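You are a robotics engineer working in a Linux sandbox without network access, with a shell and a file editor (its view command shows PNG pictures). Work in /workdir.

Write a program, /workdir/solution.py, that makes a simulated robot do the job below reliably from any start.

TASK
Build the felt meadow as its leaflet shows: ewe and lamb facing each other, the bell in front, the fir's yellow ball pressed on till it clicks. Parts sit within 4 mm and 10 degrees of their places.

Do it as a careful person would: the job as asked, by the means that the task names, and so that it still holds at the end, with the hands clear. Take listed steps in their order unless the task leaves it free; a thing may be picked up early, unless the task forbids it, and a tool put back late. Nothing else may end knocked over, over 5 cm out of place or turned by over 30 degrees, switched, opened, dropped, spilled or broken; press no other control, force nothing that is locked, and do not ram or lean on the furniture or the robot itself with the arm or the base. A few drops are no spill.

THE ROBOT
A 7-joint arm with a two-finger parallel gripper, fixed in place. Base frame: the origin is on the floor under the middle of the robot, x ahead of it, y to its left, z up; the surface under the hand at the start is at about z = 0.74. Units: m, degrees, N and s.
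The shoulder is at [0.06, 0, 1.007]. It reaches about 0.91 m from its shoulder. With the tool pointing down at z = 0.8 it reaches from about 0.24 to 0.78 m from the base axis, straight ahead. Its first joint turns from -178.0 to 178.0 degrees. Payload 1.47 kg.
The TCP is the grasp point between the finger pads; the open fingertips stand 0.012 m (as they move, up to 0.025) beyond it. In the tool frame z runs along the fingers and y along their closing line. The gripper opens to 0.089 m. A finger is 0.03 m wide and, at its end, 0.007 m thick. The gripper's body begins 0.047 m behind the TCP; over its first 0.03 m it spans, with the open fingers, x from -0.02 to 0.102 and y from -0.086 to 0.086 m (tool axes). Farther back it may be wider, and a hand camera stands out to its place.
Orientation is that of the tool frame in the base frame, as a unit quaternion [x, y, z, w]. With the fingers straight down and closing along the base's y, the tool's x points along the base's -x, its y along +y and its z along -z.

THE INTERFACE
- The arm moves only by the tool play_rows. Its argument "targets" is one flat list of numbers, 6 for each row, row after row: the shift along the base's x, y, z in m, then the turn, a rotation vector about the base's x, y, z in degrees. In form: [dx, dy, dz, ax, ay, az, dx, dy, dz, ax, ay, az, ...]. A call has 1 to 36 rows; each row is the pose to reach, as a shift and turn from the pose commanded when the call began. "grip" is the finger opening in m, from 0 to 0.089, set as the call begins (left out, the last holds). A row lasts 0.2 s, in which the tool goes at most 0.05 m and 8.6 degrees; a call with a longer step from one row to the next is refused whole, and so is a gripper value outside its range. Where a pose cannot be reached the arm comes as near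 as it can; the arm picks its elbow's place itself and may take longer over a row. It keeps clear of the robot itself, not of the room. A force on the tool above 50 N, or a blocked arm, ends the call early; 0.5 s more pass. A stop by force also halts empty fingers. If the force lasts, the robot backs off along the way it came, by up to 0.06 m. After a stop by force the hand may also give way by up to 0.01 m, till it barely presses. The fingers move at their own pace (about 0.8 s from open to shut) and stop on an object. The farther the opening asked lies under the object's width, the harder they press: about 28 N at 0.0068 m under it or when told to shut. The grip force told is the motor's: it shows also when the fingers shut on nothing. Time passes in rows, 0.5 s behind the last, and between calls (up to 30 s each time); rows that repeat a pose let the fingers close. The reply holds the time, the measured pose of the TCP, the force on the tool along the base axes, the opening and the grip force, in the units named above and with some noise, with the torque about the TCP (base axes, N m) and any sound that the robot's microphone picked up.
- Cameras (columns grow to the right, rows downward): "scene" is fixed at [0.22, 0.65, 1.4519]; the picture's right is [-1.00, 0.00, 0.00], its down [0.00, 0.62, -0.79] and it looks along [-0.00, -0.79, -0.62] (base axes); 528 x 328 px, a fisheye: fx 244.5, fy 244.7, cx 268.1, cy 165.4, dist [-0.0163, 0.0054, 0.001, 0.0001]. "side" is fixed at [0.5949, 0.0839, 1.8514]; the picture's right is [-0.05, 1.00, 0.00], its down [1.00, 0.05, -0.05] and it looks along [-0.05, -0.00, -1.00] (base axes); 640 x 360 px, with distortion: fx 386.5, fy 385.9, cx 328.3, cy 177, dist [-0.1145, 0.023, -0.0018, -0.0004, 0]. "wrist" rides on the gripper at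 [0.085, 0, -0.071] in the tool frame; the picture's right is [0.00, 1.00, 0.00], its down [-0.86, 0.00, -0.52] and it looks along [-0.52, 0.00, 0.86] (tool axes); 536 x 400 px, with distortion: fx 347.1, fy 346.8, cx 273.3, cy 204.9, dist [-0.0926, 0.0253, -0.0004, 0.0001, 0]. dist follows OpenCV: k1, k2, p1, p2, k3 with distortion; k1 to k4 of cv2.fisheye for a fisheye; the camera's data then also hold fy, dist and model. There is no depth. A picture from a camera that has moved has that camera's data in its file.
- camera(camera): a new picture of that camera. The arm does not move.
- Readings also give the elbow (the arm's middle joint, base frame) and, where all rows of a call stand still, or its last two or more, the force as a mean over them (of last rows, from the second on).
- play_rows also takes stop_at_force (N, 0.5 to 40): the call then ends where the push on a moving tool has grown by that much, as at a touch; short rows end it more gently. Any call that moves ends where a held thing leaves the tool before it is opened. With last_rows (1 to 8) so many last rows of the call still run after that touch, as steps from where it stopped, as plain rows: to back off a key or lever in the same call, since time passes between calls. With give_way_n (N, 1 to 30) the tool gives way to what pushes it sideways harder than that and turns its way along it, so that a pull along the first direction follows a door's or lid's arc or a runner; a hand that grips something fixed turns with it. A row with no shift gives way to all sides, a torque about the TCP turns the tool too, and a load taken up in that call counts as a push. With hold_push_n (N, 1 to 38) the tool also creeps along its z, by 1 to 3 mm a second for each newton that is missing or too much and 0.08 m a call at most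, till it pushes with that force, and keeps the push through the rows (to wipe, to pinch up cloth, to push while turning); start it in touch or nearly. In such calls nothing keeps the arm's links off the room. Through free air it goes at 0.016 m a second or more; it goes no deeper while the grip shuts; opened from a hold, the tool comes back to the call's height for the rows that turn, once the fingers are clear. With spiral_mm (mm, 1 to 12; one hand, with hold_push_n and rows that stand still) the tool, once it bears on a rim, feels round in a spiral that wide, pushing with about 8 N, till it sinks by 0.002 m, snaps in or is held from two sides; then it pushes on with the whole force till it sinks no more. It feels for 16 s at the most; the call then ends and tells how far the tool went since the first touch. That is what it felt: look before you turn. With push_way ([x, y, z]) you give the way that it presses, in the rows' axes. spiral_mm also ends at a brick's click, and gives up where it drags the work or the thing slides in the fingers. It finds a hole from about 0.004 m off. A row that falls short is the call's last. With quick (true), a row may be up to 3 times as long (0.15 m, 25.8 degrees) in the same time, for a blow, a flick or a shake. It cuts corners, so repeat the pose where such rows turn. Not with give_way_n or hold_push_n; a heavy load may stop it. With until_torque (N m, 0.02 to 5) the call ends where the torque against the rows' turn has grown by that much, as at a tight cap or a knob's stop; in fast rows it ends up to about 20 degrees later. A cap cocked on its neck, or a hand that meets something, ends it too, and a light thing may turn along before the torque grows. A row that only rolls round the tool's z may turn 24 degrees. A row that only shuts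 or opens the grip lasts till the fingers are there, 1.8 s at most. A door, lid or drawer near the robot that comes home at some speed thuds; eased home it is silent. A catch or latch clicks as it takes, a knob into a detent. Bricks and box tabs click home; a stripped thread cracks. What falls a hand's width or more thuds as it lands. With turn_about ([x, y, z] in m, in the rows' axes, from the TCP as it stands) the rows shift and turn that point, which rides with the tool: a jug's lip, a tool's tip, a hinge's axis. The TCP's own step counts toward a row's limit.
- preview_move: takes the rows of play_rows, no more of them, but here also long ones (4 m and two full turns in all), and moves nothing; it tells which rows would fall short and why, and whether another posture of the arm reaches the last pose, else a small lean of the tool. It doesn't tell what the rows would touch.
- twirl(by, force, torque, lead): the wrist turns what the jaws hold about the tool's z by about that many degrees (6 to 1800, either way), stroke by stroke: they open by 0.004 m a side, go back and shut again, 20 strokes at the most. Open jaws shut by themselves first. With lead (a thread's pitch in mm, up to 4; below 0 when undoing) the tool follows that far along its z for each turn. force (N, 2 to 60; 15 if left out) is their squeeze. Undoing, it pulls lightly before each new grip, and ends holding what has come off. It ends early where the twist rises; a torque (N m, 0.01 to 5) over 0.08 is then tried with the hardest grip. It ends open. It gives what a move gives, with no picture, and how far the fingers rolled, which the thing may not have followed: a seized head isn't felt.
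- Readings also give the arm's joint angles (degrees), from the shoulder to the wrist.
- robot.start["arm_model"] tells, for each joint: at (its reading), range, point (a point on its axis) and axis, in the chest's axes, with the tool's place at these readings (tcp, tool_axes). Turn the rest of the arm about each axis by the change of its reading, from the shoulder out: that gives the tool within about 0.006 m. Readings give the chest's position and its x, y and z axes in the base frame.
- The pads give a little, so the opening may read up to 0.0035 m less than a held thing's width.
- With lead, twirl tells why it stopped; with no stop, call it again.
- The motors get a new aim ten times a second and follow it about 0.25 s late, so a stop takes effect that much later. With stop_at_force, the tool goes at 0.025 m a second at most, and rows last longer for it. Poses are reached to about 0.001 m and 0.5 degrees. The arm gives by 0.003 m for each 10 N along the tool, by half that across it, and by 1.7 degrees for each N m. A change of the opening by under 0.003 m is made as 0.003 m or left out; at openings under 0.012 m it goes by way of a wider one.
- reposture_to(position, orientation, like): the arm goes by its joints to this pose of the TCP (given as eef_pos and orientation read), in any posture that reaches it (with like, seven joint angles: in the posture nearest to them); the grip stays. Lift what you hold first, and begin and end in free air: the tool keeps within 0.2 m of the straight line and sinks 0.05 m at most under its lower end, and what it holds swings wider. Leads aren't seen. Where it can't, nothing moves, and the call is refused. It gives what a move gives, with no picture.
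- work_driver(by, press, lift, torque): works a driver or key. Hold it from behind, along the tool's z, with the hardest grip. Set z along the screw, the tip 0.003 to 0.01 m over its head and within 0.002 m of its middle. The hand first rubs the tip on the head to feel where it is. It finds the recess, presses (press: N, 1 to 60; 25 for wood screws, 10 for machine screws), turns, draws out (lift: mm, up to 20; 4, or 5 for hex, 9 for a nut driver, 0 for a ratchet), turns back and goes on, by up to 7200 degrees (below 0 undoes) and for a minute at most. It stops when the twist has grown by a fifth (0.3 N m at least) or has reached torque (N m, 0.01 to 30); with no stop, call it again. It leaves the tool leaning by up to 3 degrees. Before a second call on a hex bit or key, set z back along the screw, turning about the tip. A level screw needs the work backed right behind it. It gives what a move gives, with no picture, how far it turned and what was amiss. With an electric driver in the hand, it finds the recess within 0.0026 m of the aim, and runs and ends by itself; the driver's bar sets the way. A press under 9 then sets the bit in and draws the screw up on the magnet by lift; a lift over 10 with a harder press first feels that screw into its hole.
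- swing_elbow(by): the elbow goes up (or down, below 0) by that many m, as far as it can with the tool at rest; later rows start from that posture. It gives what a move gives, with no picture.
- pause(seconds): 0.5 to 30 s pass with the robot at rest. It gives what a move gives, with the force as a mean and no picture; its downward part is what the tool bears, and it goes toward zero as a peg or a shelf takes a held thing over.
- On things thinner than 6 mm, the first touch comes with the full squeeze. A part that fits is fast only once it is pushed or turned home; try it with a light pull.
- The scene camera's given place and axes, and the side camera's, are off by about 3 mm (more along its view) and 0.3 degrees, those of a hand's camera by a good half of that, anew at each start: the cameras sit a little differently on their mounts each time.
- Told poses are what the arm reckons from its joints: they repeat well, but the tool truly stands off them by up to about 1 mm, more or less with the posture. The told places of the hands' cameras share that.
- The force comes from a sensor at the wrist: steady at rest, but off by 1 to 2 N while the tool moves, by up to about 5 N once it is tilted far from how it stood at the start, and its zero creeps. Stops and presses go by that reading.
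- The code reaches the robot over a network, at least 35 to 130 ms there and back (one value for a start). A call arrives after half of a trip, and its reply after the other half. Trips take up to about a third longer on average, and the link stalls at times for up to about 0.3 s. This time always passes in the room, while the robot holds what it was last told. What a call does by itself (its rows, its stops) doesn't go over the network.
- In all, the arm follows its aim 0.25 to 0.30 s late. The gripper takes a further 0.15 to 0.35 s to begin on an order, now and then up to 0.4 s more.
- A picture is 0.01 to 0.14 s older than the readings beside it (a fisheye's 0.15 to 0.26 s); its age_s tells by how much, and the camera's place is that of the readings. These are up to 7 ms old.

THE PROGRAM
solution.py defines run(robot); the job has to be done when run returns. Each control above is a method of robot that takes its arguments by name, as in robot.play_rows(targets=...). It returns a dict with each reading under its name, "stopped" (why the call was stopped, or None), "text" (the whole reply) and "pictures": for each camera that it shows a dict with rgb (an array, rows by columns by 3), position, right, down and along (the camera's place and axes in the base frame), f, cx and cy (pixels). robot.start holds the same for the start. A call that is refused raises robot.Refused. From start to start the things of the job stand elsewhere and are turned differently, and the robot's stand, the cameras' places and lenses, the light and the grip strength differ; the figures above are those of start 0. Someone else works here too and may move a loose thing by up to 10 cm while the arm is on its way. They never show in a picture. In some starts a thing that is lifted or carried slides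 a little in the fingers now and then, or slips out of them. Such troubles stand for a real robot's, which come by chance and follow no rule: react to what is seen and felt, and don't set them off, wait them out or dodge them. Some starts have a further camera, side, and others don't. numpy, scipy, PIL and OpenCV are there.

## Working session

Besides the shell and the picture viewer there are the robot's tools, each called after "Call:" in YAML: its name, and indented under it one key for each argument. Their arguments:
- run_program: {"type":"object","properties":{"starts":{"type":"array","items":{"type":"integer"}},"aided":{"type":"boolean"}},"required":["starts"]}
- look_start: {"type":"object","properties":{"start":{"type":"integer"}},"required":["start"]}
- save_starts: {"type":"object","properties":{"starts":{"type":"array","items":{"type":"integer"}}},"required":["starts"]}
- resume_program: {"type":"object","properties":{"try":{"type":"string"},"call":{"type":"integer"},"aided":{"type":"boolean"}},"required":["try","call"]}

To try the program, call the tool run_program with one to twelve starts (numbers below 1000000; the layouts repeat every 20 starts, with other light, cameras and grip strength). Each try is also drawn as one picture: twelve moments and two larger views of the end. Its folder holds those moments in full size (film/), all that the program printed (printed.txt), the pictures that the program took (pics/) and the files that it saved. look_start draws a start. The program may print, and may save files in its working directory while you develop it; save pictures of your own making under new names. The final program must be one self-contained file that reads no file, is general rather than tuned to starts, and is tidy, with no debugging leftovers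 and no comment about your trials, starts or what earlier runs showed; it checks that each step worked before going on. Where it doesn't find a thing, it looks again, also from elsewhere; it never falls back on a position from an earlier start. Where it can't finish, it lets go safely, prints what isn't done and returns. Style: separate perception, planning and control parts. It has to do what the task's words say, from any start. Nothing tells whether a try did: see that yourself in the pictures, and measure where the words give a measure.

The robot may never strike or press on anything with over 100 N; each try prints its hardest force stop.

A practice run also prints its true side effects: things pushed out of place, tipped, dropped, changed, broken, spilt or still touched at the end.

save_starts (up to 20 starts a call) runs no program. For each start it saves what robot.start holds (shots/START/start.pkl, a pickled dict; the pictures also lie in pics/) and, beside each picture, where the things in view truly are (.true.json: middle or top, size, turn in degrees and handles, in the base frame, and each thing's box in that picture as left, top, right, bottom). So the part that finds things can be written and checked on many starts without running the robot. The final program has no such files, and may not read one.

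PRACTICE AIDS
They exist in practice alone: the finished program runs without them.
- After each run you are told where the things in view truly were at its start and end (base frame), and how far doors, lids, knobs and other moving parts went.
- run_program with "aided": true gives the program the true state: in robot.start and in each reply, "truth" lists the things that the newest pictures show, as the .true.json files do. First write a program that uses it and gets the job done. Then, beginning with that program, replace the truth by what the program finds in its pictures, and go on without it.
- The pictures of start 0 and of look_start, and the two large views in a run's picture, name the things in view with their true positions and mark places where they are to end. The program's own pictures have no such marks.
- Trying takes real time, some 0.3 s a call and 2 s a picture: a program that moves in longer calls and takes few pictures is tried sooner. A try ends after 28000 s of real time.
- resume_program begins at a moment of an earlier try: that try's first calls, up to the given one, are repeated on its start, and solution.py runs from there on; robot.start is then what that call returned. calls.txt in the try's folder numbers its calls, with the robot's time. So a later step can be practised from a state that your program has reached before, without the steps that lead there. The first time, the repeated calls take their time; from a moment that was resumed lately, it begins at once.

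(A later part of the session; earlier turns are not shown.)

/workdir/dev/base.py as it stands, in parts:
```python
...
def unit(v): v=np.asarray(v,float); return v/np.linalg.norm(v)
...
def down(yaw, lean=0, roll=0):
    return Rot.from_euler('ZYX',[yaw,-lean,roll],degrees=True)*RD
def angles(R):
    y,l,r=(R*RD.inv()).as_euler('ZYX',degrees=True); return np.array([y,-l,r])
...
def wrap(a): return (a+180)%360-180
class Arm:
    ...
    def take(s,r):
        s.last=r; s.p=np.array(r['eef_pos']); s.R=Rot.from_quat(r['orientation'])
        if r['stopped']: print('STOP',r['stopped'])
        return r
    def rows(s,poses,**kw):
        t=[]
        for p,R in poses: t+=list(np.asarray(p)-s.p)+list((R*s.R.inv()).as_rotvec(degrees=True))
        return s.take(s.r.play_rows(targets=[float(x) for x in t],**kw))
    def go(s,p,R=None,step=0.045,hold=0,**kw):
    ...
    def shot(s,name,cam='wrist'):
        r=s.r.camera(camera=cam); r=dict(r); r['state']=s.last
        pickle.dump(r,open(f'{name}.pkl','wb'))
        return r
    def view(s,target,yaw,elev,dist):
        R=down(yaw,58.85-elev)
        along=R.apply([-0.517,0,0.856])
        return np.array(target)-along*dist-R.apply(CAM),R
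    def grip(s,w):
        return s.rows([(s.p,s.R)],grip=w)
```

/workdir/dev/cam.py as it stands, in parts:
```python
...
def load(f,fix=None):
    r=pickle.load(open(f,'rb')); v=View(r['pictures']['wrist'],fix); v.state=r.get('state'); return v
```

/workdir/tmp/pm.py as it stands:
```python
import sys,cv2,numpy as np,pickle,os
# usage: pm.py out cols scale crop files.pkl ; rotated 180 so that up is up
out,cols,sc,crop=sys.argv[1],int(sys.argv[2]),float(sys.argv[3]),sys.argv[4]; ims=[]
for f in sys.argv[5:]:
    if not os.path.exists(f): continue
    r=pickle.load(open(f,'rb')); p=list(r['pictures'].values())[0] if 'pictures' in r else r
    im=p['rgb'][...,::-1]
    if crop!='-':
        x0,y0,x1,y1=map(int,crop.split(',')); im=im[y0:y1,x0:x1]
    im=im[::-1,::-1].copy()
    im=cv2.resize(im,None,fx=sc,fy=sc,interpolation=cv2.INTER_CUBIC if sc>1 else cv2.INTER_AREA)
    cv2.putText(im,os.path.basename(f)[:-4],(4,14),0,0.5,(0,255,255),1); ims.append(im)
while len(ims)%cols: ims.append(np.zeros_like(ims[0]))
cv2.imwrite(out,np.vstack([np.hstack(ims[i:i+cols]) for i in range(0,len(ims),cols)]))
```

```bash
cd /workdir && ls runs/004_start9 runs/006_start9 runs/005_start17 | head -150; cat tmp/ba2.py; cat tmp/sf1.py tmp/sf2.py tmp/sf3.py
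```

```text
runs/004_start9:
calls.txt
collar0.pkl
collar1.pkl
collar2.pkl
collar3.pkl
collar4.pkl
ehead0.pkl
ehead1.pkl
ehead2.pkl
ehead3.pkl
ehead4.pkl
ewe0.pkl
ewe1.pkl
ewe2.pkl
ewe3.pkl
ewe4.pkl
film
film.png
lamb0.pkl
lamb1.pkl
lamb2.pkl
lamb3.pkl
lamb4.pkl
leaf0.pkl
leaf1.pkl
lhead0.pkl
lhead1.pkl
lhead2.pkl
lhead3.pkl
lhead4.pkl
pics
printed.txt
solution.py
tail0.pkl
tail1.pkl
tail2.pkl
tail3.pkl
tail4.pkl
tier0.pkl
tier1.pkl
tier2.pkl
tier3.pkl
tier4.pkl
trunk0.pkl
trunk1.pkl
trunk2.pkl
trunk3.pkl
trunk4.pkl

runs/005_start17:
black0.pkl
black1.pkl
black2.pkl
black3.pkl
brown0.pkl
brown1.pkl
brown2.pkl
brown3.pkl
calls.txt
film
film.png
fing00.pkl
fing12.pkl
fing25.pkl
fing40.pkl
fing55.pkl
fing70.pkl
pics
printed.txt
slab00.pkl
slab01.pkl
slab02.pkl
slab03.pkl
slab04.pkl
slab05.pkl
slab06.pkl
slab07.pkl
slab08.pkl
slab09.pkl
slab10.pkl
slab11.pkl
slab12.pkl
solution.py

runs/006_start9:
ball5.pkl
ball6.pkl
ball7.pkl
calls.txt
collar5.pkl
collar6.pkl
ehead5.pkl
ehead6.pkl
ehead7.pkl
ewe5.pkl
ewe6.pkl
ewe7.pkl
film
film.png
lamb5.pkl
lamb6.pkl
lhead5.pkl
lhead6.pkl
lhead7.pkl
pics
printed.txt
slab00.pkl
slab01.pkl
slab02.pkl
slab03.pkl
slab04.pkl
slab05.pkl
slab06.pkl
slab07.pkl
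slab08.pkl
slab09.pkl
slab10.pkl
solution.py
tail5.pkl
tail6.pkl
tierL5.pkl
tierL6.pkl
tierL7.pkl
tierS5.pkl
tierS6.pkl
tierS7.pkl
tierXL5.pkl
tierXL6.pkl
tierXL7.pkl
tierXS5.pkl
tierXS6.pkl
tierXS7.pkl
import sys,re
src=open('tmp/ba.py').read().split('def res(')[0].replace('runs/005_start17',sys.argv[1]); exec(src)
PAT=np.array([[-90+a*23,20+b*13.5] for a in(-1,1) for b in(-1,1)]+[[35+a*17.48,-40+b*10.26] for a in(-1,1) for b in(-1,1)]+[[112,35]])/1000
x0=np.r_[np.zeros(6),0.773,[float(a) for a in sys.argv[3:6]]]
def pat(x): a=np.radians(x[9]); return PAT@np.array([[np.cos(a),np.sin(a)],[-np.sin(a),np.cos(a)]])+x[7:9]
m=[np.argmin(np.linalg.norm(pat(x0)-r[:2],axis=1)) for r in ref]
def res(x,pr=False):
    for v in V: v.setfix(x[:6])
    out=[]; rad={}; P=pat(x)
    for k,j,e in obs:
        c,r=circ(V[k].plane(e,x[6])); out.append((c-P[m[j]])*1000); rad.setdefault(m[j],[]).append(r)
    if pr: return np.array(out),rad
    return np.r_[np.ravel(out),x[:3]/0.002*0.3,x[3:6]/0.003*0.3]
s=op.least_squares(res,x0,x_scale=1e-3); x=s.x; print('fix mm',x[:3]*1000,'deg',np.degrees(x[3:6]),'z,x,y,yaw',x[6:])
o,rad=res(x,True); print('rms',o.std(),{int(k):round(float(np.mean(r))*2000,2) for k,r in sorted(rad.items())})
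np.save(f'tmp/fix{sys.argv[2]}.npy',x[:6])
import sys; sys.path.insert(0,'dev')
from shapefit import *
def head(p):
    out=[(blob(p['a'],p['b'],p['c'],p['n'],p['m'],(0,0,p['h']),(p['ty'],p['tz']),0),0,None)]
    for s in(-1,1):
        E=blob(p['ea'],p['eb'],p['ec'],k=24)@Rot.from_euler('zx',[s*p['eyaw'],s*p['eroll']],degrees=True).as_matrix().T
        out.append((E+[p['ex'],s*p['ey'],p['ez']],0,None))
        out.append((blob(p['ir'],p['ir'],p['ir'],at=(p['ix'],s*p['iy'],p['iz']),k=16),1,(0,s,0)))
    return out
base=dict(a=22,b=14,c=14,n=2.6,m=2.6,h=13.8,ty=0.1,tz=0.1,ea=4.5,eb=8.5,ec=2.5,ex=-12,ey=19.5,ez=20,eyaw=0,eroll=0,ir=1.5,ix=7,iy=12,iz=18)
p,im=fit(views9('ehead'),head,dict(x=453,y=216,z=749,yaw=-102,**base),['x','y','yaw']+list(base),name='ehead')
base.update(a=19,b=12,c=12,h=12,ex=-10,ey=17.5,ez=17.5,ix=6,iy=10.5,iz=15.5)
p,im2=fit(views9('lhead'),head,dict(x=371,y=274,z=749,yaw=118,**base),['x','y','yaw']+list(base),name='lhead')
cv2.imwrite('tmp/a.png',np.vstack([im,im2])[...,::-1])
import sys; sys.path.insert(0,'dev')
from shapefit import *
def ewe(p):
    out=[(blob(p['a'],p['b'],p['c'],p['n'],p['m'],(0,0,p['h']),floor=0),0,None)]
    out.append((lathe([(p['sr'],p['sz']-10),(p['sr'],p['sz'])],(p['px'],0,0)),0,None))
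    out.append((prism([(p['pw'],p['sz']),(p['pw'],p['pz']-0.8),(p['pw']-0.8,p['pz'])],(p['px'],0,0)),1,None))
    if 'tx' in p: out.append((lathe([(p['tr'],p['t0']),(p['tr'],p['t1']-0.8),(p['tr']-0.8,p['t1'])],(p['tx'],0,0),16),1,None))
    else: out.append((blob(p['qa'],p['qb'],p['qc'],at=(p['qx'],0,p['qz']),k=24),0,None))
    return out
base=dict(a=46,b=27,c=28,n=2.8,m=2.8,h=26,sr=11,sz=53,px=29,pw=3.6,pz=72,tx=-35,tr=2.6,t0=50,t1=60)
p,im=fit(views9('ewe'),ewe,dict(x=543,y=236,z=749,yaw=-103,**base),['x','y','yaw']+list(base),name='ewe')
base=dict(a=35,b=20.5,c=22,n=2.8,m=2.8,h=20,sr=11,sz=41,px=22,pw=3.6,pz=52,qa=5,qb=5,qc=7,qx=-35,qz=28)
p,im2=fit(views9('lamb'),ewe,dict(x=278,y=-365,z=749,yaw=-48,**base),['x','y','yaw']+list(base),name='lamb')
cv2.imwrite('tmp/a.png',np.vstack([im,im2])[...,::-1])
import sys; sys.path.insert(0,'dev')
from shapefit import *
ims=[]
def collar(p):
    r,h,c=p['r'],p['h'],p['c']
    return [(lathe([(r-c,0),(r,c),(r,h-c),(r-c,h)]),0,None),(blob(p['br'],p['br'],p['br'],at=(p['bx'],0,p['bz']),k=24),0,None),(prism([(p['w'],h)]),1,(0,0,1))]
base=dict(r=12,h=7,c=1,br=3,bx=15,bz=3,w=4)
p,im=fit(views9('collar'),collar,dict(x=456.3,y=142,z=757,yaw=-80,**base),['x','y','z','yaw']+list(base),name='collar'); ims.append(im)
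def ball(p): return [(blob(p['r'],p['r'],p['r'],at=(0,0,p['h']),floor=0),0,None)]
p,im=fit(views9('tail'),ball,dict(x=560,y=101,z=749,yaw=0,r=9,h=6.5),['x','y','r','h'],name='tail'); ims.append(im)
p,im=fit(views9('ball')[1:]+views9('tier'),ball,dict(x=386,y=-404,z=749,yaw=0,r=11,h=9),['x','y','r','h'],name='ball',Ls=(12,8,6,4,3,2,2)); ims.append(im[:390])
def tier(p): return [(lathe([(p['r0'],0),(p['r1'],p['z1']),(p['r2'],p['z2']),(p['r3'],p['h'])]),0,None),(lathe([(p['hr'],p['h'])]),1,(0,0,1))]
for n,x,y,r in (('tierXL',465,-390,29),('tierL',548,-312,24.5),('tierS',550,-428,20),('tierXS',465,-308,15.5)):
    base=dict(r0=r-2,r1=r,z1=3,r2=r-2,z2=8,r3=r*0.5,h=20,hr=4.5)
    p,im=fit(views9(n),tier,dict(x=x,y=y,z=749,yaw=0,**base),['x','y']+list(base),name=n,Ls=(12,8,6,4,3,2,2)); ims.append(im)
cv2.imwrite('tmp/a.png',cv2.resize(np.vstack(ims),None,fx=0.6,fy=0.6,interpolation=cv2.INTER_AREA)[...,::-1])
def trunk(p): return [(lathe([(p['r'],p['c1']),(p['r'],p['h']-p['ch']),(p['r']-p['ch'],p['h'])],k=24),1,None),(lathe([(p['cr'],p['c0']),(p['cr'],p['c1'])],k=32),0,None)]
base=dict(r=4,h=127,ch=1.2,cr=9,c0=13,c1=33)
p,im=fit(views9('trunk'),trunk,dict(x=390,y=-310.5,z=753,yaw=0,**base),['x','y']+list(base),name='trunk'); ims=[im]
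fix=np.load('tmp/fix17.npy')
def leg(p): return [(lathe([(p['r'],p['z0']),(p['r'],p['h']-p['ch']),(p['r']-p['ch'],p['h'])],k=24),0,None)]
for n,P,r,h in (('black',[(235,288),(266,257)],5.3,52),('brown',[(370,154),(401,122)],4.3,42)):
  for x,y in P:
    base=dict(r=r,h=h,ch=1.2,z0=13)
    p,im=fit([load(f,fix) for f in sorted(glob.glob(f'runs/005_start17/{n}?.pkl'))],leg,dict(x=x,y=y,z=753,yaw=0,**base),['x','y']+list(base),name=n,Ls=(4,3,3,2,2))
  ims.append(im)
cv2.imwrite('tmp/b.png',np.vstack(ims)[...,::-1])
```

Call:
look_start:
  start: 9

```text
time: 0.0
eef_pos: [0.4581, -0.2564, 1.0597]
orientation: [0.001, 1.0, 0.001, -0.001]
force: [0.0, 0.0, 0.0]
wrist_torque: [0.0, 0.0, 0.0]
grip_width: 0.0888
gripper_force: 0.0
joint angles: [-31.8, -1.1, -0.9, 102.9, 0.0, 78.3, 147.3]
elbow: [0.099, -0.026, 1.3012]
chest position: [0.0, -0.0, 1.0071]
chest axes: [[1.0, -0.0002, 0.0], [0.0002, 1.0, 0.0], [0.0, 0.0, 1.0]]
pictures: runs/007_start9/pics/000_scene.png, runs/007_start9/pics/000_wrist.png, runs/007_start9/pics/000_side.png
```

```bash
cd /workdir && python tmp/pm.py tmp/a.png 3 1.0 - runs/004_start9/leaf0.pkl runs/004_start9/leaf1.pkl runs/004_start9/ewe1.pkl runs/004_start9/ehead1.pkl runs/004_start9/collar1.pkl runs/004_start9/tier1.pkl runs/004_start9/trunk1.pkl runs/005_start17/black1.pkl runs/005_start17/slab01.pkl
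```

```text
(no output)
```

View /workdir/tmp/a.png

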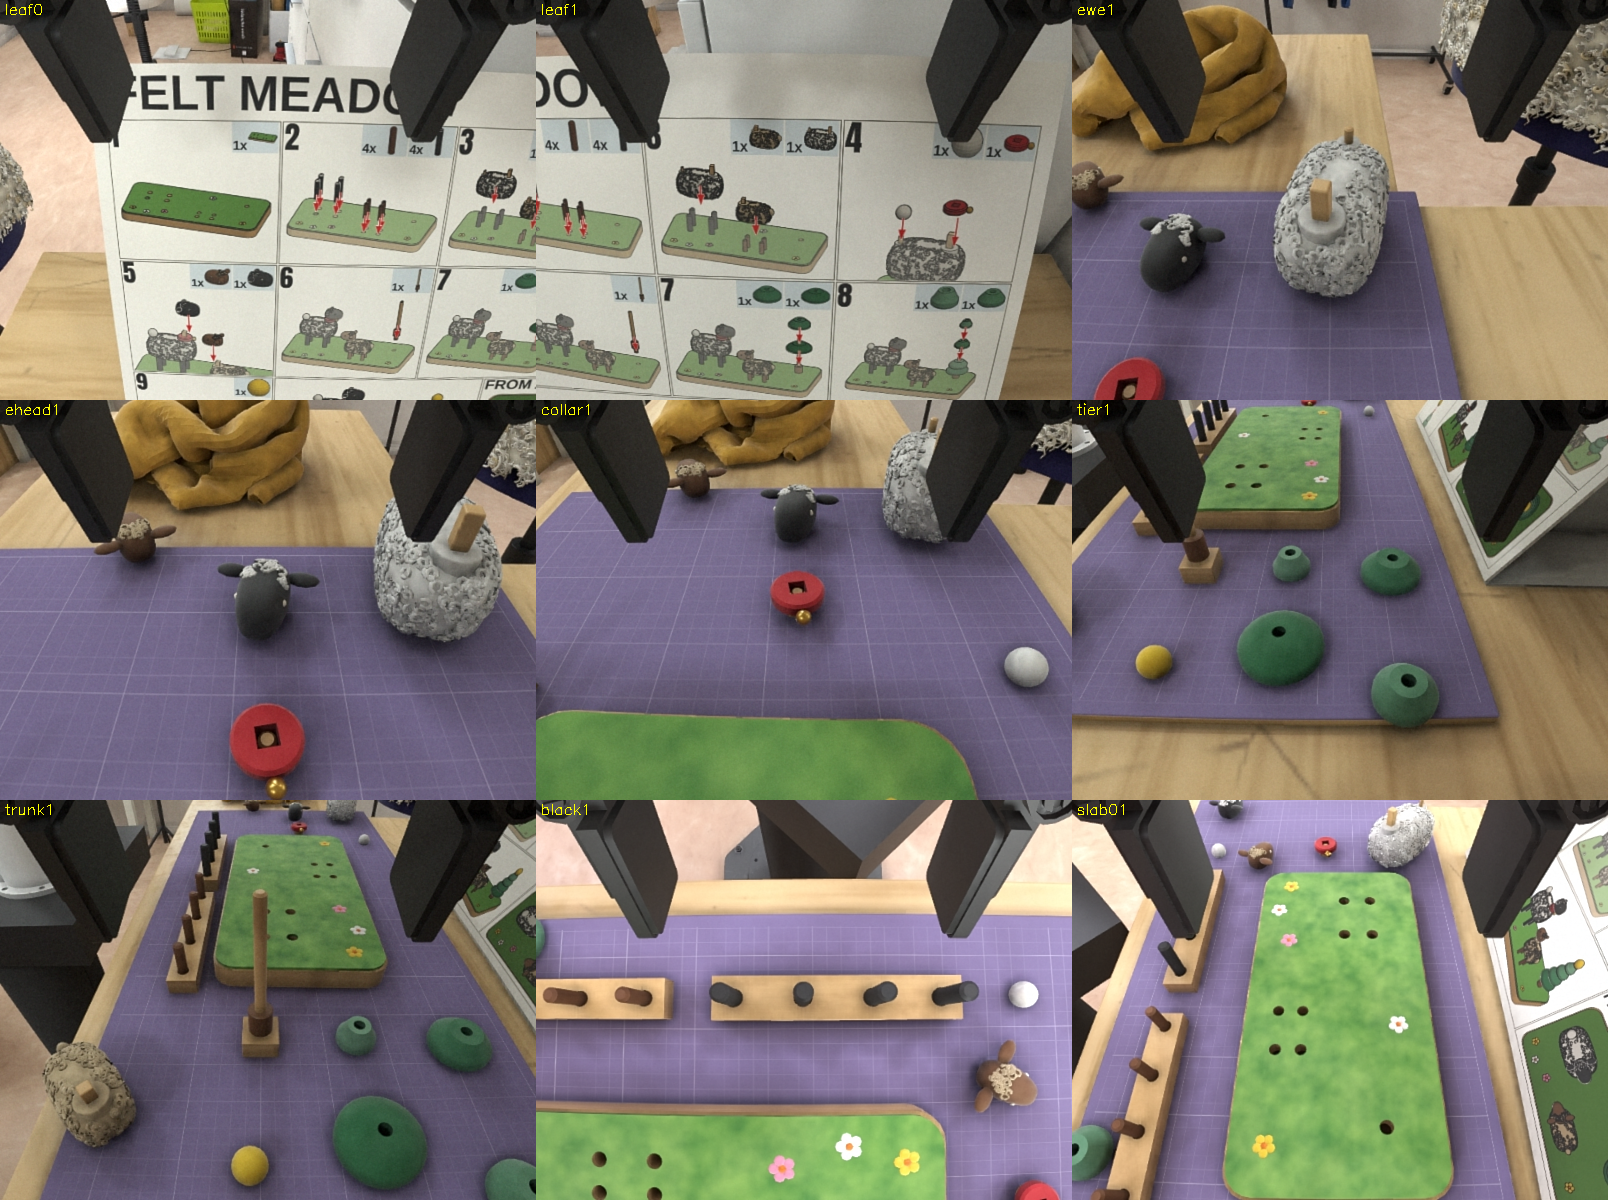

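View /workdir/runs/007_start9/pics/000_side.png

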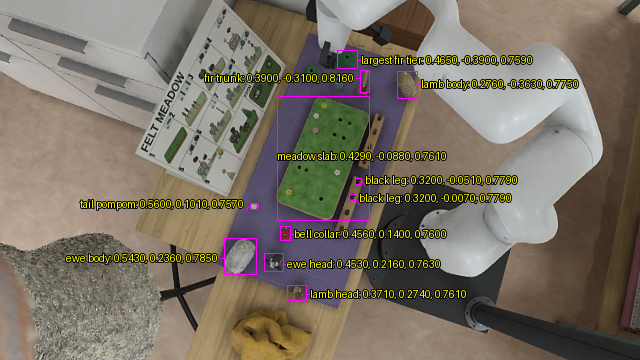

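```bash
cd /workdir && cat > dev/exp.py <<'EOF'

def rz(a): return Rot.from_euler('z',a,degrees=True)
SL=np.array([0.4292,-0.0887,0]); SY=88.97
def slab(x,y,z=0): return SL+rz(SY).apply([x/1000,y/1000,0])+[0,0,z]
def tip(w):
    y=0.035465-(0.0888-w)/2; return 0.012+np.sqrt(0.055**2-y*y)-0.04204
def rep(a,tag):
    r=a.last; print(f"{tag:14s} t={r['time']:.1f} p={a.p*1000} ang={angles(a.R).round(1)} F={r['force']} T={r['wrist_torque']} w={r['grip_width']} gf={r['gripper_force']}", r['stopped'] or '')
    for l in r['text'].split('\n'):
        if not l.split(':')[0] in('time','eef_pos','orientation','force','wrist_torque','grip_width','gripper_force','joint angles','elbow','chest position','chest axes',"joints allow a turn about the tool's z of"): print('      |',l)
def over(a,p,R,z=0.92,**kw):
    if a.p[2]<z-0.005: a.go([a.p[0],a.p[1],z])
    a.go([p[0],p[1],max(z,p[2])],R,**kw)
def pick(a,p,R,wopen,wshut=0,z=0.92,tag=''):
    over(a,p,R,z,grip=wopen); a.go(np.array(p)+[0,0,0.02],R); a.go(p,R,step=0.01,hold=1); rep(a,tag+' at')
    a.grip(wshut); rep(a,tag+' shut')
    a.go(np.array(p)+[0,0,0.02],R,step=0.01,hold=1); rep(a,tag+' lift')
def lower(a,dz,step,n,tag):
    for i in range(n):
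        a.rows([(a.p+[0,0,-dz],a.R)]*3); rep(a,tag)
        if a.last['force'][2]>step: break
EOF
cat dev/base.py dev/exp.py > solution.py; cat >> solution.py <<'EOF'
def run(robot):
    a=Arm(robot)
    R=down(SY+90)
    print(angles(R))
    # black legs
    holes=[(-113,6.5),(-113,33.5),(-67,6.5),(-67,33.5)]
    for i,y in enumerate((0.081,0.037,-0.007,-0.051)):
        pick(a,[0.320,y-0.0005,0.805-0.018+tip(0.01)],R,0.03,tag='leg')
        h=slab(*holes[i],0.772+0.052-0.018+tip(0.01))
        over(a,h,R,0.875); a.go(h+[0,0,0.004],R,hold=1); a.go(h+[0,0,0.003],R,hold=1); rep(a,'above'); a.shot(f'leg{i}')
        if i==0: lower(a,0.002,8,12,'low')
        elif i==1:
            a.go(h+[0,0,-0.025],R,step=0.003,stop_at_force=6); rep(a,'stop'); robot.pause(seconds=0.5)
        elif i==2:
            a.rows([(a.p,a.R)]*3,hold_push_n=12,spiral_mm=4); rep(a,'spiral')
        else:
            a.go(h+[0.003,0,0.002],R,hold=1)
            a.rows([(a.p,a.R)]*3,hold_push_n=12,spiral_mm=5); rep(a,'spiral off')
        a.shot(f'legin{i}')
        a.grip(0.022); rep(a,'open'); 
        a.go(a.p+[0,0,0.05],R)
    p,R=a.view(slab(-90,20,0.79),180,45,0.18); a.go(p,R,grip=0.088,hold=1); a.shot('done')
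EOF
```

```text
(no output)
```

Call:
run_program:
  starts: [9]

```text
start 9: the program ran to its end; ended at 108 s after 73 calls; force stops 0; side effects: none; picture: runs/008_start9/film.png
truly, at the start (base frame, m): meadow slab middle [0.429, -0.088, 0.761], turned 89.0 degrees; black leg middle [0.32, 0.081, 0.779], turned -90.0 degrees; black leg middle [0.32, 0.037, 0.779], turned -90.0 degrees; black leg middle [0.32, -0.007, 0.779], turned -90.0 degrees; black leg middle [0.32, -0.051, 0.779], turned -90.0 degrees; ewe body middle [0.543, 0.236, 0.785], turned -103.0 degrees; ewe head middle [0.453, 0.216, 0.763], turned -102.0 degrees; bell collar middle [0.456, 0.14, 0.76], turned -80.0 degrees; tail pompom middle [0.56, 0.101, 0.757], turned -142.0 degrees; brown leg middle [0.32, -0.109, 0.774], turned -90.0 degrees; brown leg middle [0.32, -0.153, 0.774], turned -90.0 degrees; brown leg middle [0.32, -0.197, 0.774], turned -90.0 degrees; lamb body middle [0.276, -0.363, 0.775], turned -48.0 degrees; lamb head middle [0.371, 0.274, 0.761], turned 118.0 degrees; fir trunk middle [0.39, -0.31, 0.816], turned -90.0 degrees; largest fir tier middle [0.465, -0.39, 0.759], turned -90.0 degrees
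truly, at the end (base frame, m): meadow slab middle [0.429, -0.088, 0.761], turned 89.0 degrees; black leg middle [0.421, -0.202, 0.785], turned -89.0 degrees; black leg middle [0.394, -0.201, 0.785], turned -85.0 degrees; black leg middle [0.421, -0.155, 0.785], turned -80.0 degrees; black leg middle [0.394, -0.155, 0.785], turned -81.0 degrees; ewe body middle [0.543, 0.236, 0.785], turned -103.0 degrees; ewe head middle [0.453, 0.216, 0.763], turned -102.0 degrees; bell collar middle [0.456, 0.14, 0.76], turned -80.0 degrees; tail pompom middle [0.56, 0.101, 0.757], turned -142.0 degrees; brown leg middle [0.32, -0.109, 0.774], turned -90.0 degrees; brown leg middle [0.32, -0.153, 0.774], turned -90.0 degrees; brown leg middle [0.32, -0.197, 0.774], turned -90.0 degrees; brown leg middle [0.32, -0.241, 0.774], turned -90.0 degrees; lamb body middle [0.276, -0.363, 0.775], turned -48.0 degrees; lamb head middle [0.371, 0.274, 0.761], turned 118.0 degrees; fir trunk middle [0.39, -0.31, 0.816], turned -90.0 degrees
 gf=27.7 
      | mean force: [-0.12, 0.05, 0.31]
leg lift       t=56.4 p=[319.7  -7.8 831. ] ang=[178.9   0.   -0.1] F=[-0.3, -0.3, 0.1] T=[0.03, -0.04, 0.01] w=0.0108 gf=28.2 
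above          t=62.3 p=[ 421.4 -155.5  833.4] ang=[179.4  -0.2  -0.1] F=[-0.4, -0.2, 0.4] T=[0.03, -0.06, 0.01] w=0.0108 gf=28.3 
spiral         t=80.5 p=[ 420.5 -155.7  815. ] ang=[178.3  -1.   -0.2] F=[4.9, 2.9, 6.7] T=[0.1, -0.21, 0.0] w=0.0108 gf=27.8 
      | mean force: [-1.02, 0.32, 7.62]
      | the tool went since the first touch: [-0.0007, -0.0002, -0.0027]
open           t=82.2 p=[ 420.4 -155.7  815. ] ang=[178.3  -1.   -0.2] F=[-0.2, 0.1, 0.0] T=[-0.01, -0.02, 0.02] w=0.0216 gf=0.0 
      | mean force: [-0.14, 0.16, 0.18]
off [-0.0054 -0.0005 -0.0045] time: 83.2
eef_pos: [0.415, -0.1562, 0.8605]
orientation: [1.0, -0.011, -0.008, 0.0]
force: [-0.3, -0.1, 0.0]
wrist_torque: [0.02, -0.04, 0.01]
grip_width: 0.0216
gripper_force: 0.0
joint angles: [-6.2, -5.9, -17.4, 142.2, -3.0, 44.3, -20.1]
elbow: [0.0781, -0.018, 1.3041]
joints allow a turn about the tool's z of: [190.0, -160.0]
chest position: [0.0, -0.0, 1.0071]
chest axes: [[1.0, 0.0, 0.0], [0.0, 1.0, 0.0], [0.0, 0.0, 1.0]]
leg at         t=87.9 p=[320.3 -51.4 811.6] ang=[178.7  -0.3   0.1] F=[-0.4, -0.2, 0.0] T=[0.03, -0.06, 0.01] w=0.0296 gf=0.1 
leg shut       t=89.3 p=[320.3 -51.4 811.6] ang=[178.7  -0.3   0.1] F=[-0.4, -0.1, 0.0] T=[0.02, -0.06, 0.01] w=0.0108 gf=28.5 
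      | mean force: [-0.37, -0.21, 0.03]
leg lift       t=90.7 p=[320.2 -51.5 832.2] ang=[179.2   0.   -0.1] F=[-0.4, -0.1, -0.1] T=[0.01, -0.05, 0.0] w=0.0108 gf=28.6 
above          t=96.1 p=[ 393.8 -155.4  834.3] ang=[179.3  -0.1   0.3] F=[0.2, 0.0, 0.3] T=[-0.01, 0.02, 0.02] w=0.0108 gf=27.7 
STOP stopped in row 3: it sank and bears again, or is held from two sides; the commanded pose is now the measured one
spiral off     t=104.0 p=[ 395.1 -154.7  814.9] ang=[178.6  -0.2   0.5] F=[-0.8, 0.3, 1.3] T=[-0.02, -0.04, 0.02] w=0.0108 gf=27.9 stopped in row 3: it sank and bears again, or is held from two sides; the commanded pose is now the measured one
      | mean force: [-0.68, 0.08, 7.15]
      | the tool went since the first touch: [-0.0037, 0.0005, -0.0167]
      | stopped in row 3: it sank and bears again, or is held from two sides; the commanded pose is now the measured one
open           t=105.5 p=[ 395.4 -154.9  814.8] ang=[178.6  -0.1   0.5] F=[-0.6, 0.1, 0.3] T=[-0.03, -0.08, 0.02] w=0.0216 gf=0.1 
      | mean force: [-0.57, 0.2, 0.51]
```

```bash
cd /workdir && head -c 9000 runs/008_start9/printed.txt | grep -v "mean force"; cat runs/008_start9/calls.txt | head -40; python tmp/pm.py tmp/a.png 3 1.0 - runs/008_start9/leg{0,1,2}.pkl runs/008_start9/legin{0,1,2,3}.pkl runs/008_start9/done.pkl
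```

```text
[178.97  -0.     0.  ]
leg at         t=8.1 p=[321.1  80.4 811.6] ang=[178.7  -0.2   0.2] F=[-0.2, 0.2, 0.5] T=[-0.03, -0.04, 0.01] w=0.03 gf=0.2 
leg shut       t=9.5 p=[321.   80.4 811.6] ang=[178.7  -0.2   0.2] F=[-0.2, 0.2, 0.3] T=[-0.04, -0.04, 0.01] w=0.0108 gf=28.4 
leg lift       t=10.9 p=[320.2  81.1 832. ] ang=[179.2   0.   -0.1] F=[0.2, -0.1, 0.2] T=[0.02, 0.02, 0.01] w=0.0108 gf=28.1 
above          t=17.1 p=[ 420.4 -200.8  833.3] ang=[179.3  -0.2   0.3] F=[-0.2, 0.5, -0.2] T=[-0.08, -0.05, 0.0] w=0.0108 gf=27.9 
low            t=18.4 p=[ 420.3 -200.9  831.6] ang=[179.3  -0.2   0.3] F=[-0.3, 0.2, 0.1] T=[-0.03, -0.05, 0.01] w=0.0108 gf=27.4 
low            t=19.6 p=[ 420.4 -201.   829.4] ang=[179.3  -0.2   0.3] F=[-0.2, -0.1, 0.2] T=[0.01, -0.03, 0.01] w=0.0108 gf=27.6 
low            t=20.7 p=[ 420.7 -201.2  827.6] ang=[179.3  -0.2   0.3] F=[-0.2, 0.3, 0.1] T=[-0.05, -0.03, 0.01] w=0.0108 gf=27.5 
low            t=21.9 p=[ 420.8 -201.   825.3] ang=[179.3  -0.2   0.3] F=[0.0, 0.0, 0.4] T=[0.0, 0.0, 0.01] w=0.0108 gf=28.0 
low            t=23.1 p=[ 420.8 -201.   823.3] ang=[179.3  -0.2   0.3] F=[-0.2, -0.1, 0.4] T=[0.02, -0.03, 0.01] w=0.0108 gf=27.6 
low            t=24.3 p=[ 420.6 -201.   822.2] ang=[179.3  -0.2   0.3] F=[-0.3, 0.1, 0.3] T=[-0.01, -0.05, 0.01] w=0.0108 gf=27.5 
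low            t=25.4 p=[ 421. -201.  820.] ang=[179.3  -0.2   0.3] F=[-0.4, 0.1, 0.2] T=[-0.01, -0.06, 0.01] w=0.0108 gf=27.4 
low            t=26.6 p=[ 420.7 -200.9  817.9] ang=[179.3  -0.2   0.3] F=[-0.2, 0.3, 0.0] T=[-0.05, -0.04, 0.01] w=0.0108 gf=28.0 
low            t=27.8 p=[ 421.2 -201.2  817.6] ang=[179.3  -0.2   0.3] F=[-1.3, 0.9, 3.7] T=[-0.03, 0.03, 0.01] w=0.0108 gf=28.4 
low            t=29.0 p=[ 421.7 -201.3  817.4] ang=[179.3  -0.2   0.2] F=[-2.7, 1.9, 8.9] T=[0.01, 0.08, 0.01] w=0.0108 gf=28.2 
open           t=30.6 p=[ 421.6 -201.3  817.4] ang=[179.3  -0.2   0.3] F=[-0.2, 0.1, 0.3] T=[-0.01, -0.03, 0.01] w=0.0216 gf=0.0 
off [-0.0013 -0.0002 -0.003 ] time: 31.6
eef_pos: [0.4203, -0.2015, 0.8644]
orientation: [1.0, -0.01, 0.001, -0.003]
force: [0.2, -0.3, 0.3]
wrist_torque: [0.03, 0.02, 0.0]
grip_width: 0.0216
gripper_force: 0.0
joint angles: [-3.2, -2.2, -26.1, 137.6, -0.9, 44.5, -27.4]
elbow: [0.0941, -0.0249, 1.302]
joints allow a turn about the tool's z of: [200.0, -140.0]
chest position: [-0.0001, -0.0, 1.0071]
chest axes: [[1.0, 0.0, 0.0001], [0.0, 1.0, 0.0], [-0.0001, 0.0, 1.0]]
leg at         t=36.9 p=[319.7  35.4 811.3] ang=[179.    0.   -0.2] F=[-0.1, 0.0, 0.2] T=[0.0, -0.02, 0.01] w=0.0296 gf=0.0 
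leg shut       t=38.3 p=[319.7  35.5 811.3] ang=[179.    0.   -0.2] F=[0.1, 0.7, 0.1] T=[0.02, -0.01, 0.01] w=0.0108 gf=27.4 
leg lift       t=39.6 p=[320.   36.9 831.8] ang=[179.    0.1   0.3] F=[-0.4, -0.1, -0.3] T=[0.02, -0.07, 0.01] w=0.0108 gf=27.9 
above          t=44.5 p=[ 393.7 -200.7  834. ] ang=[179.    0.1   0. ] F=[-0.1, -0.1, 0.3] T=[0.0, -0.02, 0.01] w=0.0108 gf=27.8 
STOP stopped in row 4: the force on the tool changed by as much as was asked; the commanded pose now lies on the row's line, as far along as the tool got
stop           t=45.9 p=[ 394.2 -201.1  829.4] ang=[179.    0.1   0. ] F=[-0.1, 0.1, 0.2] T=[-0.02, -0.03, 0.0] w=0.0108 gf=27.8 stopped in row 4: the force on the tool changed by as much as was asked; the commanded pose now lies on the row's line, as far along as the tool got
      | stopped in row 4: the force on the tool changed by as much as was asked; the commanded pose now lies on the row's line, as far along as the tool got
open           t=48.2 p=[ 394.3 -201.2  829.7] ang=[179.    0.1   0. ] F=[-0.2, 0.1, 0.3] T=[-0.02, -0.03, 0.0] w=0.0216 gf=0.0 
leg at         t=53.9 p=[319.6  -8.  812.4] ang=[179.    0.   -0.1] F=[-0.2, 0.0, 0.2] T=[-0.01, -0.03, 0.01] w=0.0296 gf=0.1 
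leg shut       t=55.3 p=[319.5  -8.  812.4] ang=[179.    0.   -0.1] F=[-0.1, 0.1, 0.2] T=[-0.01, -0.02, 0.01] w=0.0108 gf=27.7 
leg lift       t=56.4 p=[319.7  -7.8 831. ] ang=[178.9   0.   -0.1] F=[-0.3, -0.3, 0.1] T=[0.03, -0.04, 0.01] w=0.0108 gf=28.2 
above          t=62.3 p=[ 421.4 -155.5  833.4] ang=[179.4  -0.2  -0.1] F=[-0.4, -0.2, 0.4] T=[0.03, -0.06, 0.01] w=0.0108 gf=28.3 
spiral         t=80.5 p=[ 420.5 -155.7  815. ] ang=[178.3  -1.   -0.2] F=[4.9, 2.9, 6.7] T=[0.1, -0.21, 0.0] w=0.0108 gf=27.8 
      | the tool went since the first touch: [-0.0007, -0.0002, -0.0027]
open           t=82.2 p=[ 420.4 -155.7  815. ] ang=[178.3  -1.   -0.2] F=[-0.2, 0.1, 0.0] T=[-0.01, -0.02, 0.02] w=0.0216 gf=0.0 
off [-0.0054 -0.0005 -0.0045] time: 83.2
eef_pos: [0.415, -0.1562, 0.8605]
orientation: [1.0, -0.011, -0.008, 0.0]
force: [-0.3, -0.1, 0.0]
wrist_torque: [0.02, -0.04, 0.01]
grip_width: 0.0216
gripper_force: 0.0
joint angles: [-6.2, -5.9, -17.4, 142.2, -3.0, 44.3, -20.1]
elbow: [0.0781, -0.018, 1.3041]
joints allow a turn about the tool's z of: [190.0, -160.0]
chest position: [0.0, -0.0, 1.0071]
chest axes: [[1.0, 0.0, 0.0], [0.0, 1.0, 0.0], [0.0, 0.0, 1.0]]
leg at         t=87.9 p=[320.3 -51.4 811.6] ang=[178.7  -0.3   0.1] F=[-0.4, -0.2, 0.0] T=[0.03, -0.06, 0.01] w=0.0296 gf=0.1 
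leg shut       t=89.3 p=[320.3 -51.4 811.6] ang=[178.7  -0.3   0.1] F=[-0.4, -0.1, 0.0] T=[0.02, -0.06, 0.01] w=0.0108 gf=28.5 
leg lift       t=90.7 p=[320.2 -51.5 832.2] ang=[179.2   0.   -0.1] F=[-0.4, -0.1, -0.1] T=[0.01, -0.05, 0.0] w=0.0108 gf=28.6 
above          t=96.1 p=[ 393.8 -155.4  834.3] ang=[179.3  -0.1   0.3] F=[0.2, 0.0, 0.3] T=[-0.01, 0.02, 0.02] w=0.0108 gf=27.7 
STOP stopped in row 3: it sank and bears again, or is held from two sides; the commanded pose is now the measured one
spiral off     t=104.0 p=[ 395.1 -154.7  814.9] ang=[178.6  -0.2   0.5] F=[-0.8, 0.3, 1.3] T=[-0.02, -0.04, 0.02] w=0.0108 gf=27.9 stopped in row 3: it sank and bears again, or is held from two sides; the commanded pose is now the measured one
      | the tool went since the first touch: [-0.0037, 0.0005, -0.0167]
      | stopped in row 3: it sank and bears again, or is held from two sides; the commanded pose is now the measured one
open           t=105.5 p=[ 395.4 -154.9  814.8] ang=[178.6  -0.1   0.5] F=[-0.6, 0.1, 0.3] T=[-0.03, -0.08, 0.02] w=0.0216 gf=0.1 
1 4.6 s play_rows
2 5.7 s play_rows
3 6.7 s play_rows
4 8.1 s play_rows
5 9.5 s play_rows
6 10.9 s play_rows
7 11.6 s play_rows
8 14.4 s play_rows
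9 16.2 s play_rows
10 17.1 s play_rows
11 17.2 s camera
12 18.4 s play_rows
13 19.6 s play_rows
14 20.7 s play_rows
15 21.9 s play_rows
16 23.1 s play_rows
17 24.3 s play_rows
18 25.4 s play_rows
19 26.6 s play_rows
20 27.8 s play_rows
21 29.0 s play_rows
22 29.0 s camera
23 30.6 s play_rows
24 31.6 s play_rows
25 32.6 s play_rows
26 34.5 s play_rows
27 35.5 s play_rows
28 36.9 s play_rows
29 38.3 s play_rows
30 39.6 s play_rows
31 40.6 s play_rows
32 42.5 s play_rows
33 43.5 s play_rows
34 44.5 s play_rows
35 44.5 s camera
36 45.9 s play_rows
37 47.0 s pause
38 47.0 s camera
39 48.2 s play_rows
40 49.2 s play_rows
```

View /workdir/tmp/a.png

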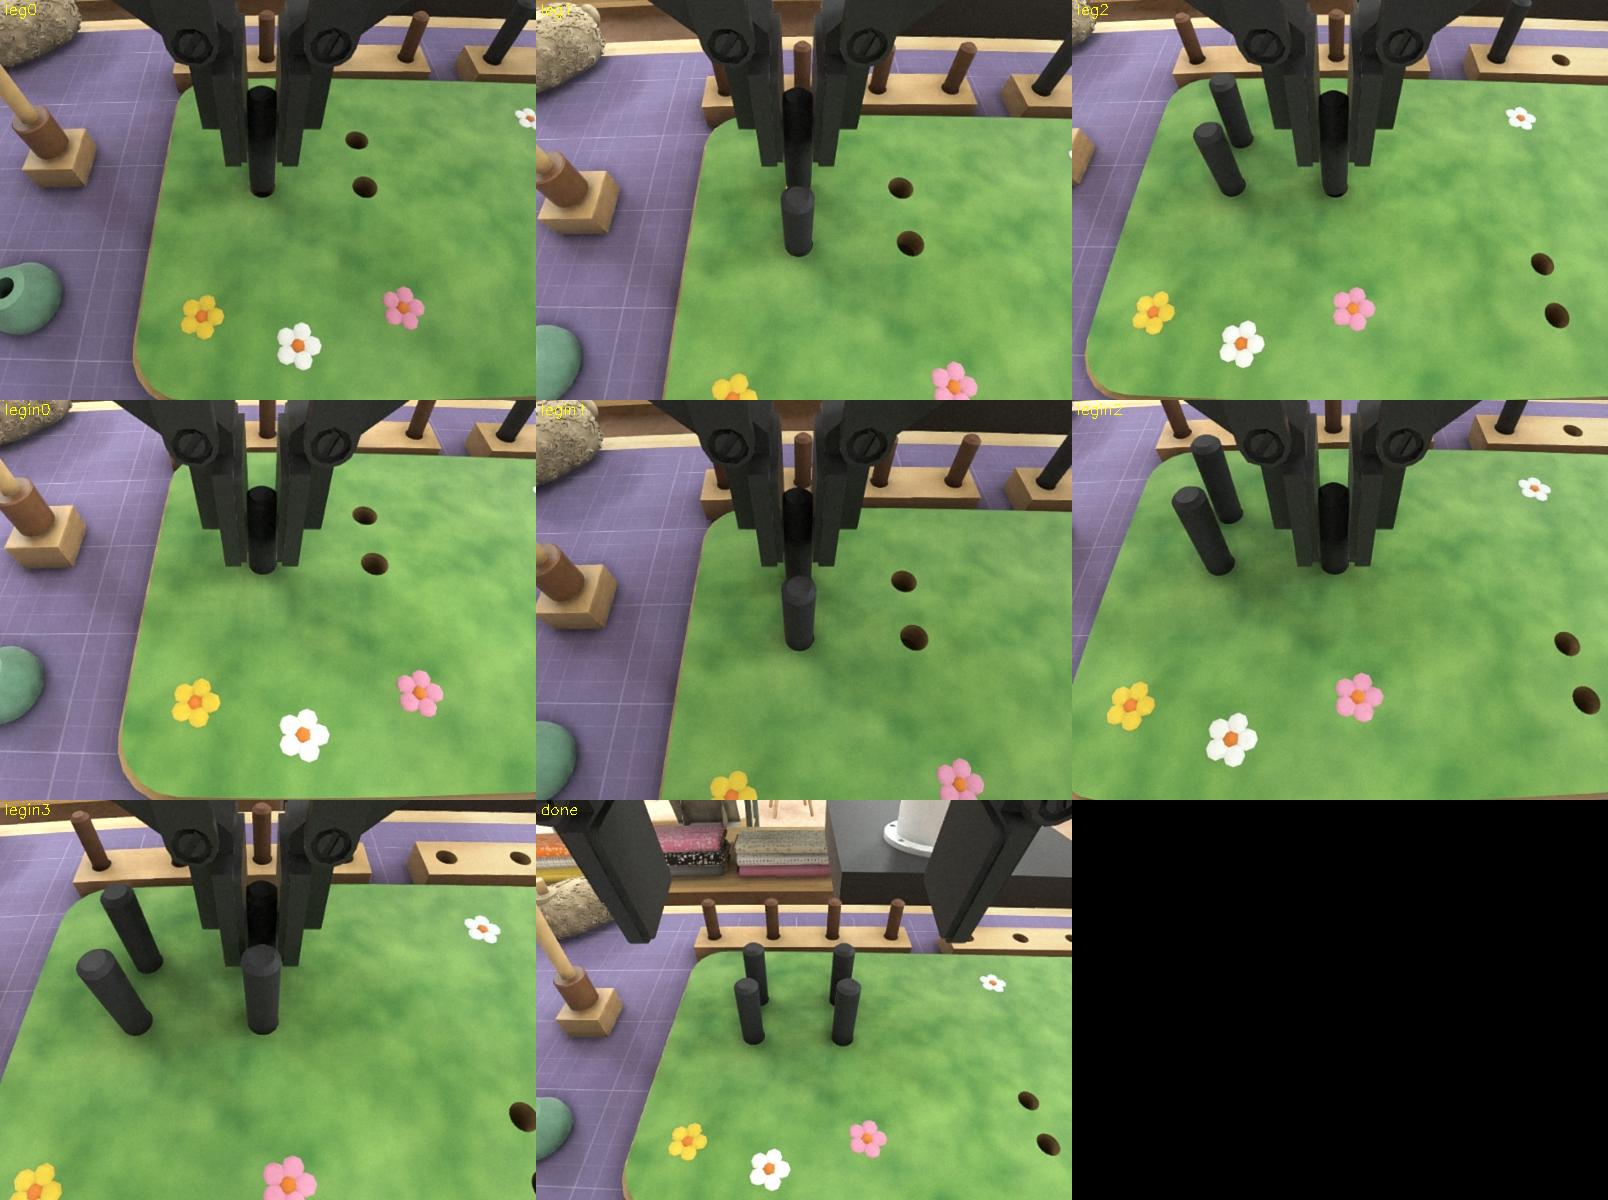

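```bash
cd /workdir && python - <<'EOF'
import pickle,numpy as np
np.set_printoptions(precision=3,suppress=True)
for i in range(20):
    s=pickle.load(open(f'shots/{i}/start.pkl','rb')); p=s['pictures']['scene']
    print(i,np.array(p['position']),np.array(p['along']),p['rgb'].shape,round(p['f']),'side' in s['pictures'] and (np.array(s['pictures']['side']['position']),s['pictures']['side']['rgb'].shape), s['pictures']['wrist']['rgb'].shape, round(s['pictures']['wrist']['f']), np.array(s['eef_pos']))
print(s['arm_model'])
print(s.keys())
EOF
```

```text
0 [0.22  0.65  1.452] [-0.004 -0.786 -0.619] (328, 528, 3) 244 (array([0.595, 0.084, 1.851]), (360, 640, 3)) (400, 536, 3) 347 [0.406 0.141 1.025]
1 [0.4   0.5   1.292] [ 0.165 -0.084 -0.983] (328, 528, 3) 244 (array([0.323, 0.092, 1.875]), (360, 640, 3)) (400, 536, 3) 347 [ 0.426 -0.261  1.026]
2 [0.4   0.65  1.452] [ 0.226 -0.204 -0.953] (328, 528, 3) 244 (array([0.246, 0.175, 1.836]), (360, 640, 3)) (400, 536, 3) 347 [0.45  0.001 1.07 ]
3 [ 0.4   -0.65   1.453] [ 0.371  0.485 -0.792] (328, 528, 3) 244 (array([ 0.353, -0.107,  1.75 ]), (360, 640, 3)) (400, 536, 3) 347 [0.162 0.493 1.044]
4 [ 0.4   -0.65   1.452] [-0.479  0.262 -0.837] (328, 528, 3) 244 (array([0.179, 0.019, 1.833]), (360, 640, 3)) (400, 536, 3) 347 [0.266 0.403 1.1  ]
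5 [0.22  0.65  1.292] [ 0.325 -0.693 -0.643] (328, 528, 3) 244 (array([0.779, 0.326, 1.794]), (360, 640, 3)) (400, 536, 3) 347 [0.409 0.208 1.022]
6 [ 0.4   -0.65   1.452] [-0.676  0.41  -0.613] (328, 528, 3) 244 (array([ 0.383, -0.137,  1.803]), (360, 640, 3)) (400, 536, 3) 347 [0.33  0.416 1.07 ]
7 [ 0.05  -0.5    1.452] [-0.178  0.538 -0.824] (328, 528, 3) 244 (array([0.767, 0.231, 1.819]), (360, 640, 3)) (400, 536, 3) 347 [0.436 0.308 1.034]
8 [0.4   0.65  1.452] [ 0.27   0.099 -0.958] (328, 528, 3) 244 (array([0.201, 0.209, 1.838]), (360, 640, 3)) (400, 536, 3) 347 [0.458 0.062 1.023]
9 [0.05  0.65  1.453] [ 0.897 -0.418 -0.144] (328, 528, 3) 244 (array([0.327, 0.166, 1.818]), (360, 640, 3)) (400, 536, 3) 347 [ 0.458 -0.256  1.06 ]
10 [0.05  0.5   1.292] [ 0.241 -0.751 -0.615] (328, 528, 3) 244 (array([ 0.384, -0.249,  2.097]), (360, 640, 3)) (400, 536, 3) 347 [0.403 0.251 1.043]
11 [ 0.4   -0.5    1.452] [-0.079  0.882 -0.466] (328, 528, 3) 244 (array([0.277, 0.001, 1.795]), (360, 640, 3)) (400, 536, 3) 347 [0.177 0.35  1.081]
12 [0.4   0.65  1.453] [ 0.105 -0.931 -0.35 ] (328, 528, 3) 244 (array([ 0.496, -0.212,  1.766]), (360, 640, 3)) (400, 536, 3) 347 [ 0.425 -0.184  1.031]
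13 [0.4   0.5   1.453] [-0.347 -0.63  -0.695] (328, 528, 3) 244 (array([0.255, 0.171, 1.82 ]), (360, 640, 3)) (400, 536, 3) 347 [0.516 0.017 1.038]
14 [0.22  0.65  1.452] [ 0.693 -0.18  -0.698] (328, 528, 3) 244 (array([ 0.598, -0.195,  1.77 ]), (360, 640, 3)) (400, 536, 3) 347 [0.383 0.083 1.067]
15 [0.4   0.65  1.452] [ 0.36  -0.228 -0.904] (328, 528, 3) 244 (array([ 0.606, -0.07 ,  1.785]), (360, 640, 3)) (400, 536, 3) 347 [0.366 0.389 1.084]
16 [0.22  0.5   1.452] [ 0.381  0.13  -0.915] (328, 528, 3) 244 (array([0.361, 0.117, 1.842]), (360, 640, 3)) (400, 536, 3) 347 [ 0.437 -0.153  1.006]
17 [0.4   0.65  1.292] [-0.251 -0.934 -0.255] (328, 528, 3) 244 (array([ 0.289, -0.246,  2.128]), (360, 640, 3)) (400, 536, 3) 347 [0.209 0.367 1.079]
18 [ 0.4   -0.5    1.292] [-0.46   0.624 -0.631] (328, 528, 3) 244 (array([ 0.439, -0.175,  1.822]), (360, 640, 3)) (400, 536, 3) 347 [0.394 0.266 1.08 ]
19 [0.4   0.5   1.292] [ 0.112 -0.924 -0.365] (328, 528, 3) 244 (array([ 0.315, -0.008,  1.851]), (360, 640, 3)) (400, 536, 3) 347 [ 0.458 -0.275  1.021]
{'at': [-32.11, 1.0, -2.61, 106.91, 0.15, 72.01, 145.13], 'range': [[-175.0, 175.0], [-116.0, 118.0], [-175.0, 175.0], [-3.0, 181.0], [-175.0, 175.0], [-95.0, 178.0], [-175.0, 175.0]], 'point': [[0.06, 0.0, 0.0], [0.06, 0.0, 0.0], [0.0643, -0.0027, 0.293], [0.1075, -0.0326, 0.292], [0.3949, -0.2319, 0.2605], [0.3949, -0.2319, 0.2605], [0.4575, -0.2751, 0.1636]], 'axis': [[0.0, 0.0, 1.0], [0.5316, 0.847, 0.0], [0.0148, -0.0093, 0.9998], [0.5696, 0.8219, -0.0008], [0.782, -0.5422, -0.3075], [0.5703, 0.8215, 0.0017], [0.0021, 0.0006, -1.0]], 'slides': [False, False, False, False, False, False, False], 'tcp': [0.4579, -0.2751, 0.0138], 'tool_axes': [[-1.0, -0.0017, -0.0021], [-0.0017, 1.0, 0.0006], [0.0021, 0.0006, -1.0]]}
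dict_keys(['stopped', 'text', 'time', 'eef_pos', 'orientation', 'force', 'wrist_torque', 'grip_width', 'gripper_force', 'joint angles', 'elbow', 'chest position', 'chest axes', 'pictures', 'arm_model'])
```

```bash
cd /workdir && cat dev/base.py dev/exp.py > solution.py; cat >> solution.py <<'EOF'
def show(a,name):
    p0,R0=a.p.copy(),a.R
    a.go([p0[0],p0[1],1.0],hold=1); p1=a.p.copy(); j=a.last['joint angles']
    d=unit([0.45,-0.78,-0.40]); z=-d; x=unit(np.cross([0,0,1],z)); x=np.cross(z,x); x=x*np.sign(x[2]); 
    R=Rot.from_matrix(np.array([x,np.cross(z,x),z]).T)
    p=np.array([0.05,0.65,1.453])+d*0.125
    mid=np.array([0.3,0.25,1.15])
    try:
        a.take(a.r.reposture_to(position=list(mid),orientation=list(down(220).as_quat())))
        a.take(a.r.reposture_to(position=list(p+d*0.1),orientation=list(R.as_quat())))
        a.rows([(p+d*0.1*(1-k/4),R) for k in (1,2,3,4,4,4)]); a.r.pause(seconds=0.6)
        a.shot(name+'_u','scene'); a.shot(name+'_w'); rep(a,'shown')
        a.rows([(p+d*0.1*(k/4),R) for k in (1,2,3,4,4)])
        a.take(a.r.reposture_to(position=list(mid),orientation=list(down(220).as_quat())))
        a.take(a.r.reposture_to(position=list(p1),orientation=list(R0.as_quat()),like=j))
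    except a.r.Refused as e: print('refused',e)
    a.go(p0,R0,hold=2)
def run(robot):
    a=Arm(robot)
    for name,x,y,yaw,w,h,off,gy in (('ewe',543.4,234.7,-102.98,53,12,0,0),('ehead',453.7,215.2,-102,26,4,9,0),('lhead',371.3,273.0,118.4,23,3,9,0),('lamb',278.5,-365.2,-48.04,41,8,0,0),('tail',560.5,100,180,18,1.5,0,0),('ball',384.1,-406.6,90,22,2,0,0),('tierL',547,-315.6,180,49,1.5,0,0)):
        az=np.degrees(np.arctan2(y,x-60))+180; ty=yaw if abs(wrap(yaw-az))<110 else yaw+180
        R=down(ty); c=np.array([x,y,749+h])/1000+rz(yaw).apply([off/1000,0,0]); p=c+[0,0,tip(w/1000)]
        wo=w/1000+0.018
        over(a,p,R,0.93,grip=wo,hold=1); a.go(p+[0,0,0.03],R,hold=2); a.go(p,R,step=0.01,hold=2); rep(a,name+' at'); a.shot(name+'_a')
        a.grip(0); rep(a,name+' shut'); a.shot(name+'_b')
        a.go(p+[0,0,0.02],R,step=0.01,hold=2); rep(a,name+' lift'); a.shot(name+'_c')
        show(a,name); a.shot(name+'_d')
        a.go(p+[0,0,0.0005],R,step=0.005,hold=2); rep(a,'back'); a.grip(wo); a.go(p+[0,0,0.05],R,hold=1)
EOF
```

```text
(no output)
```

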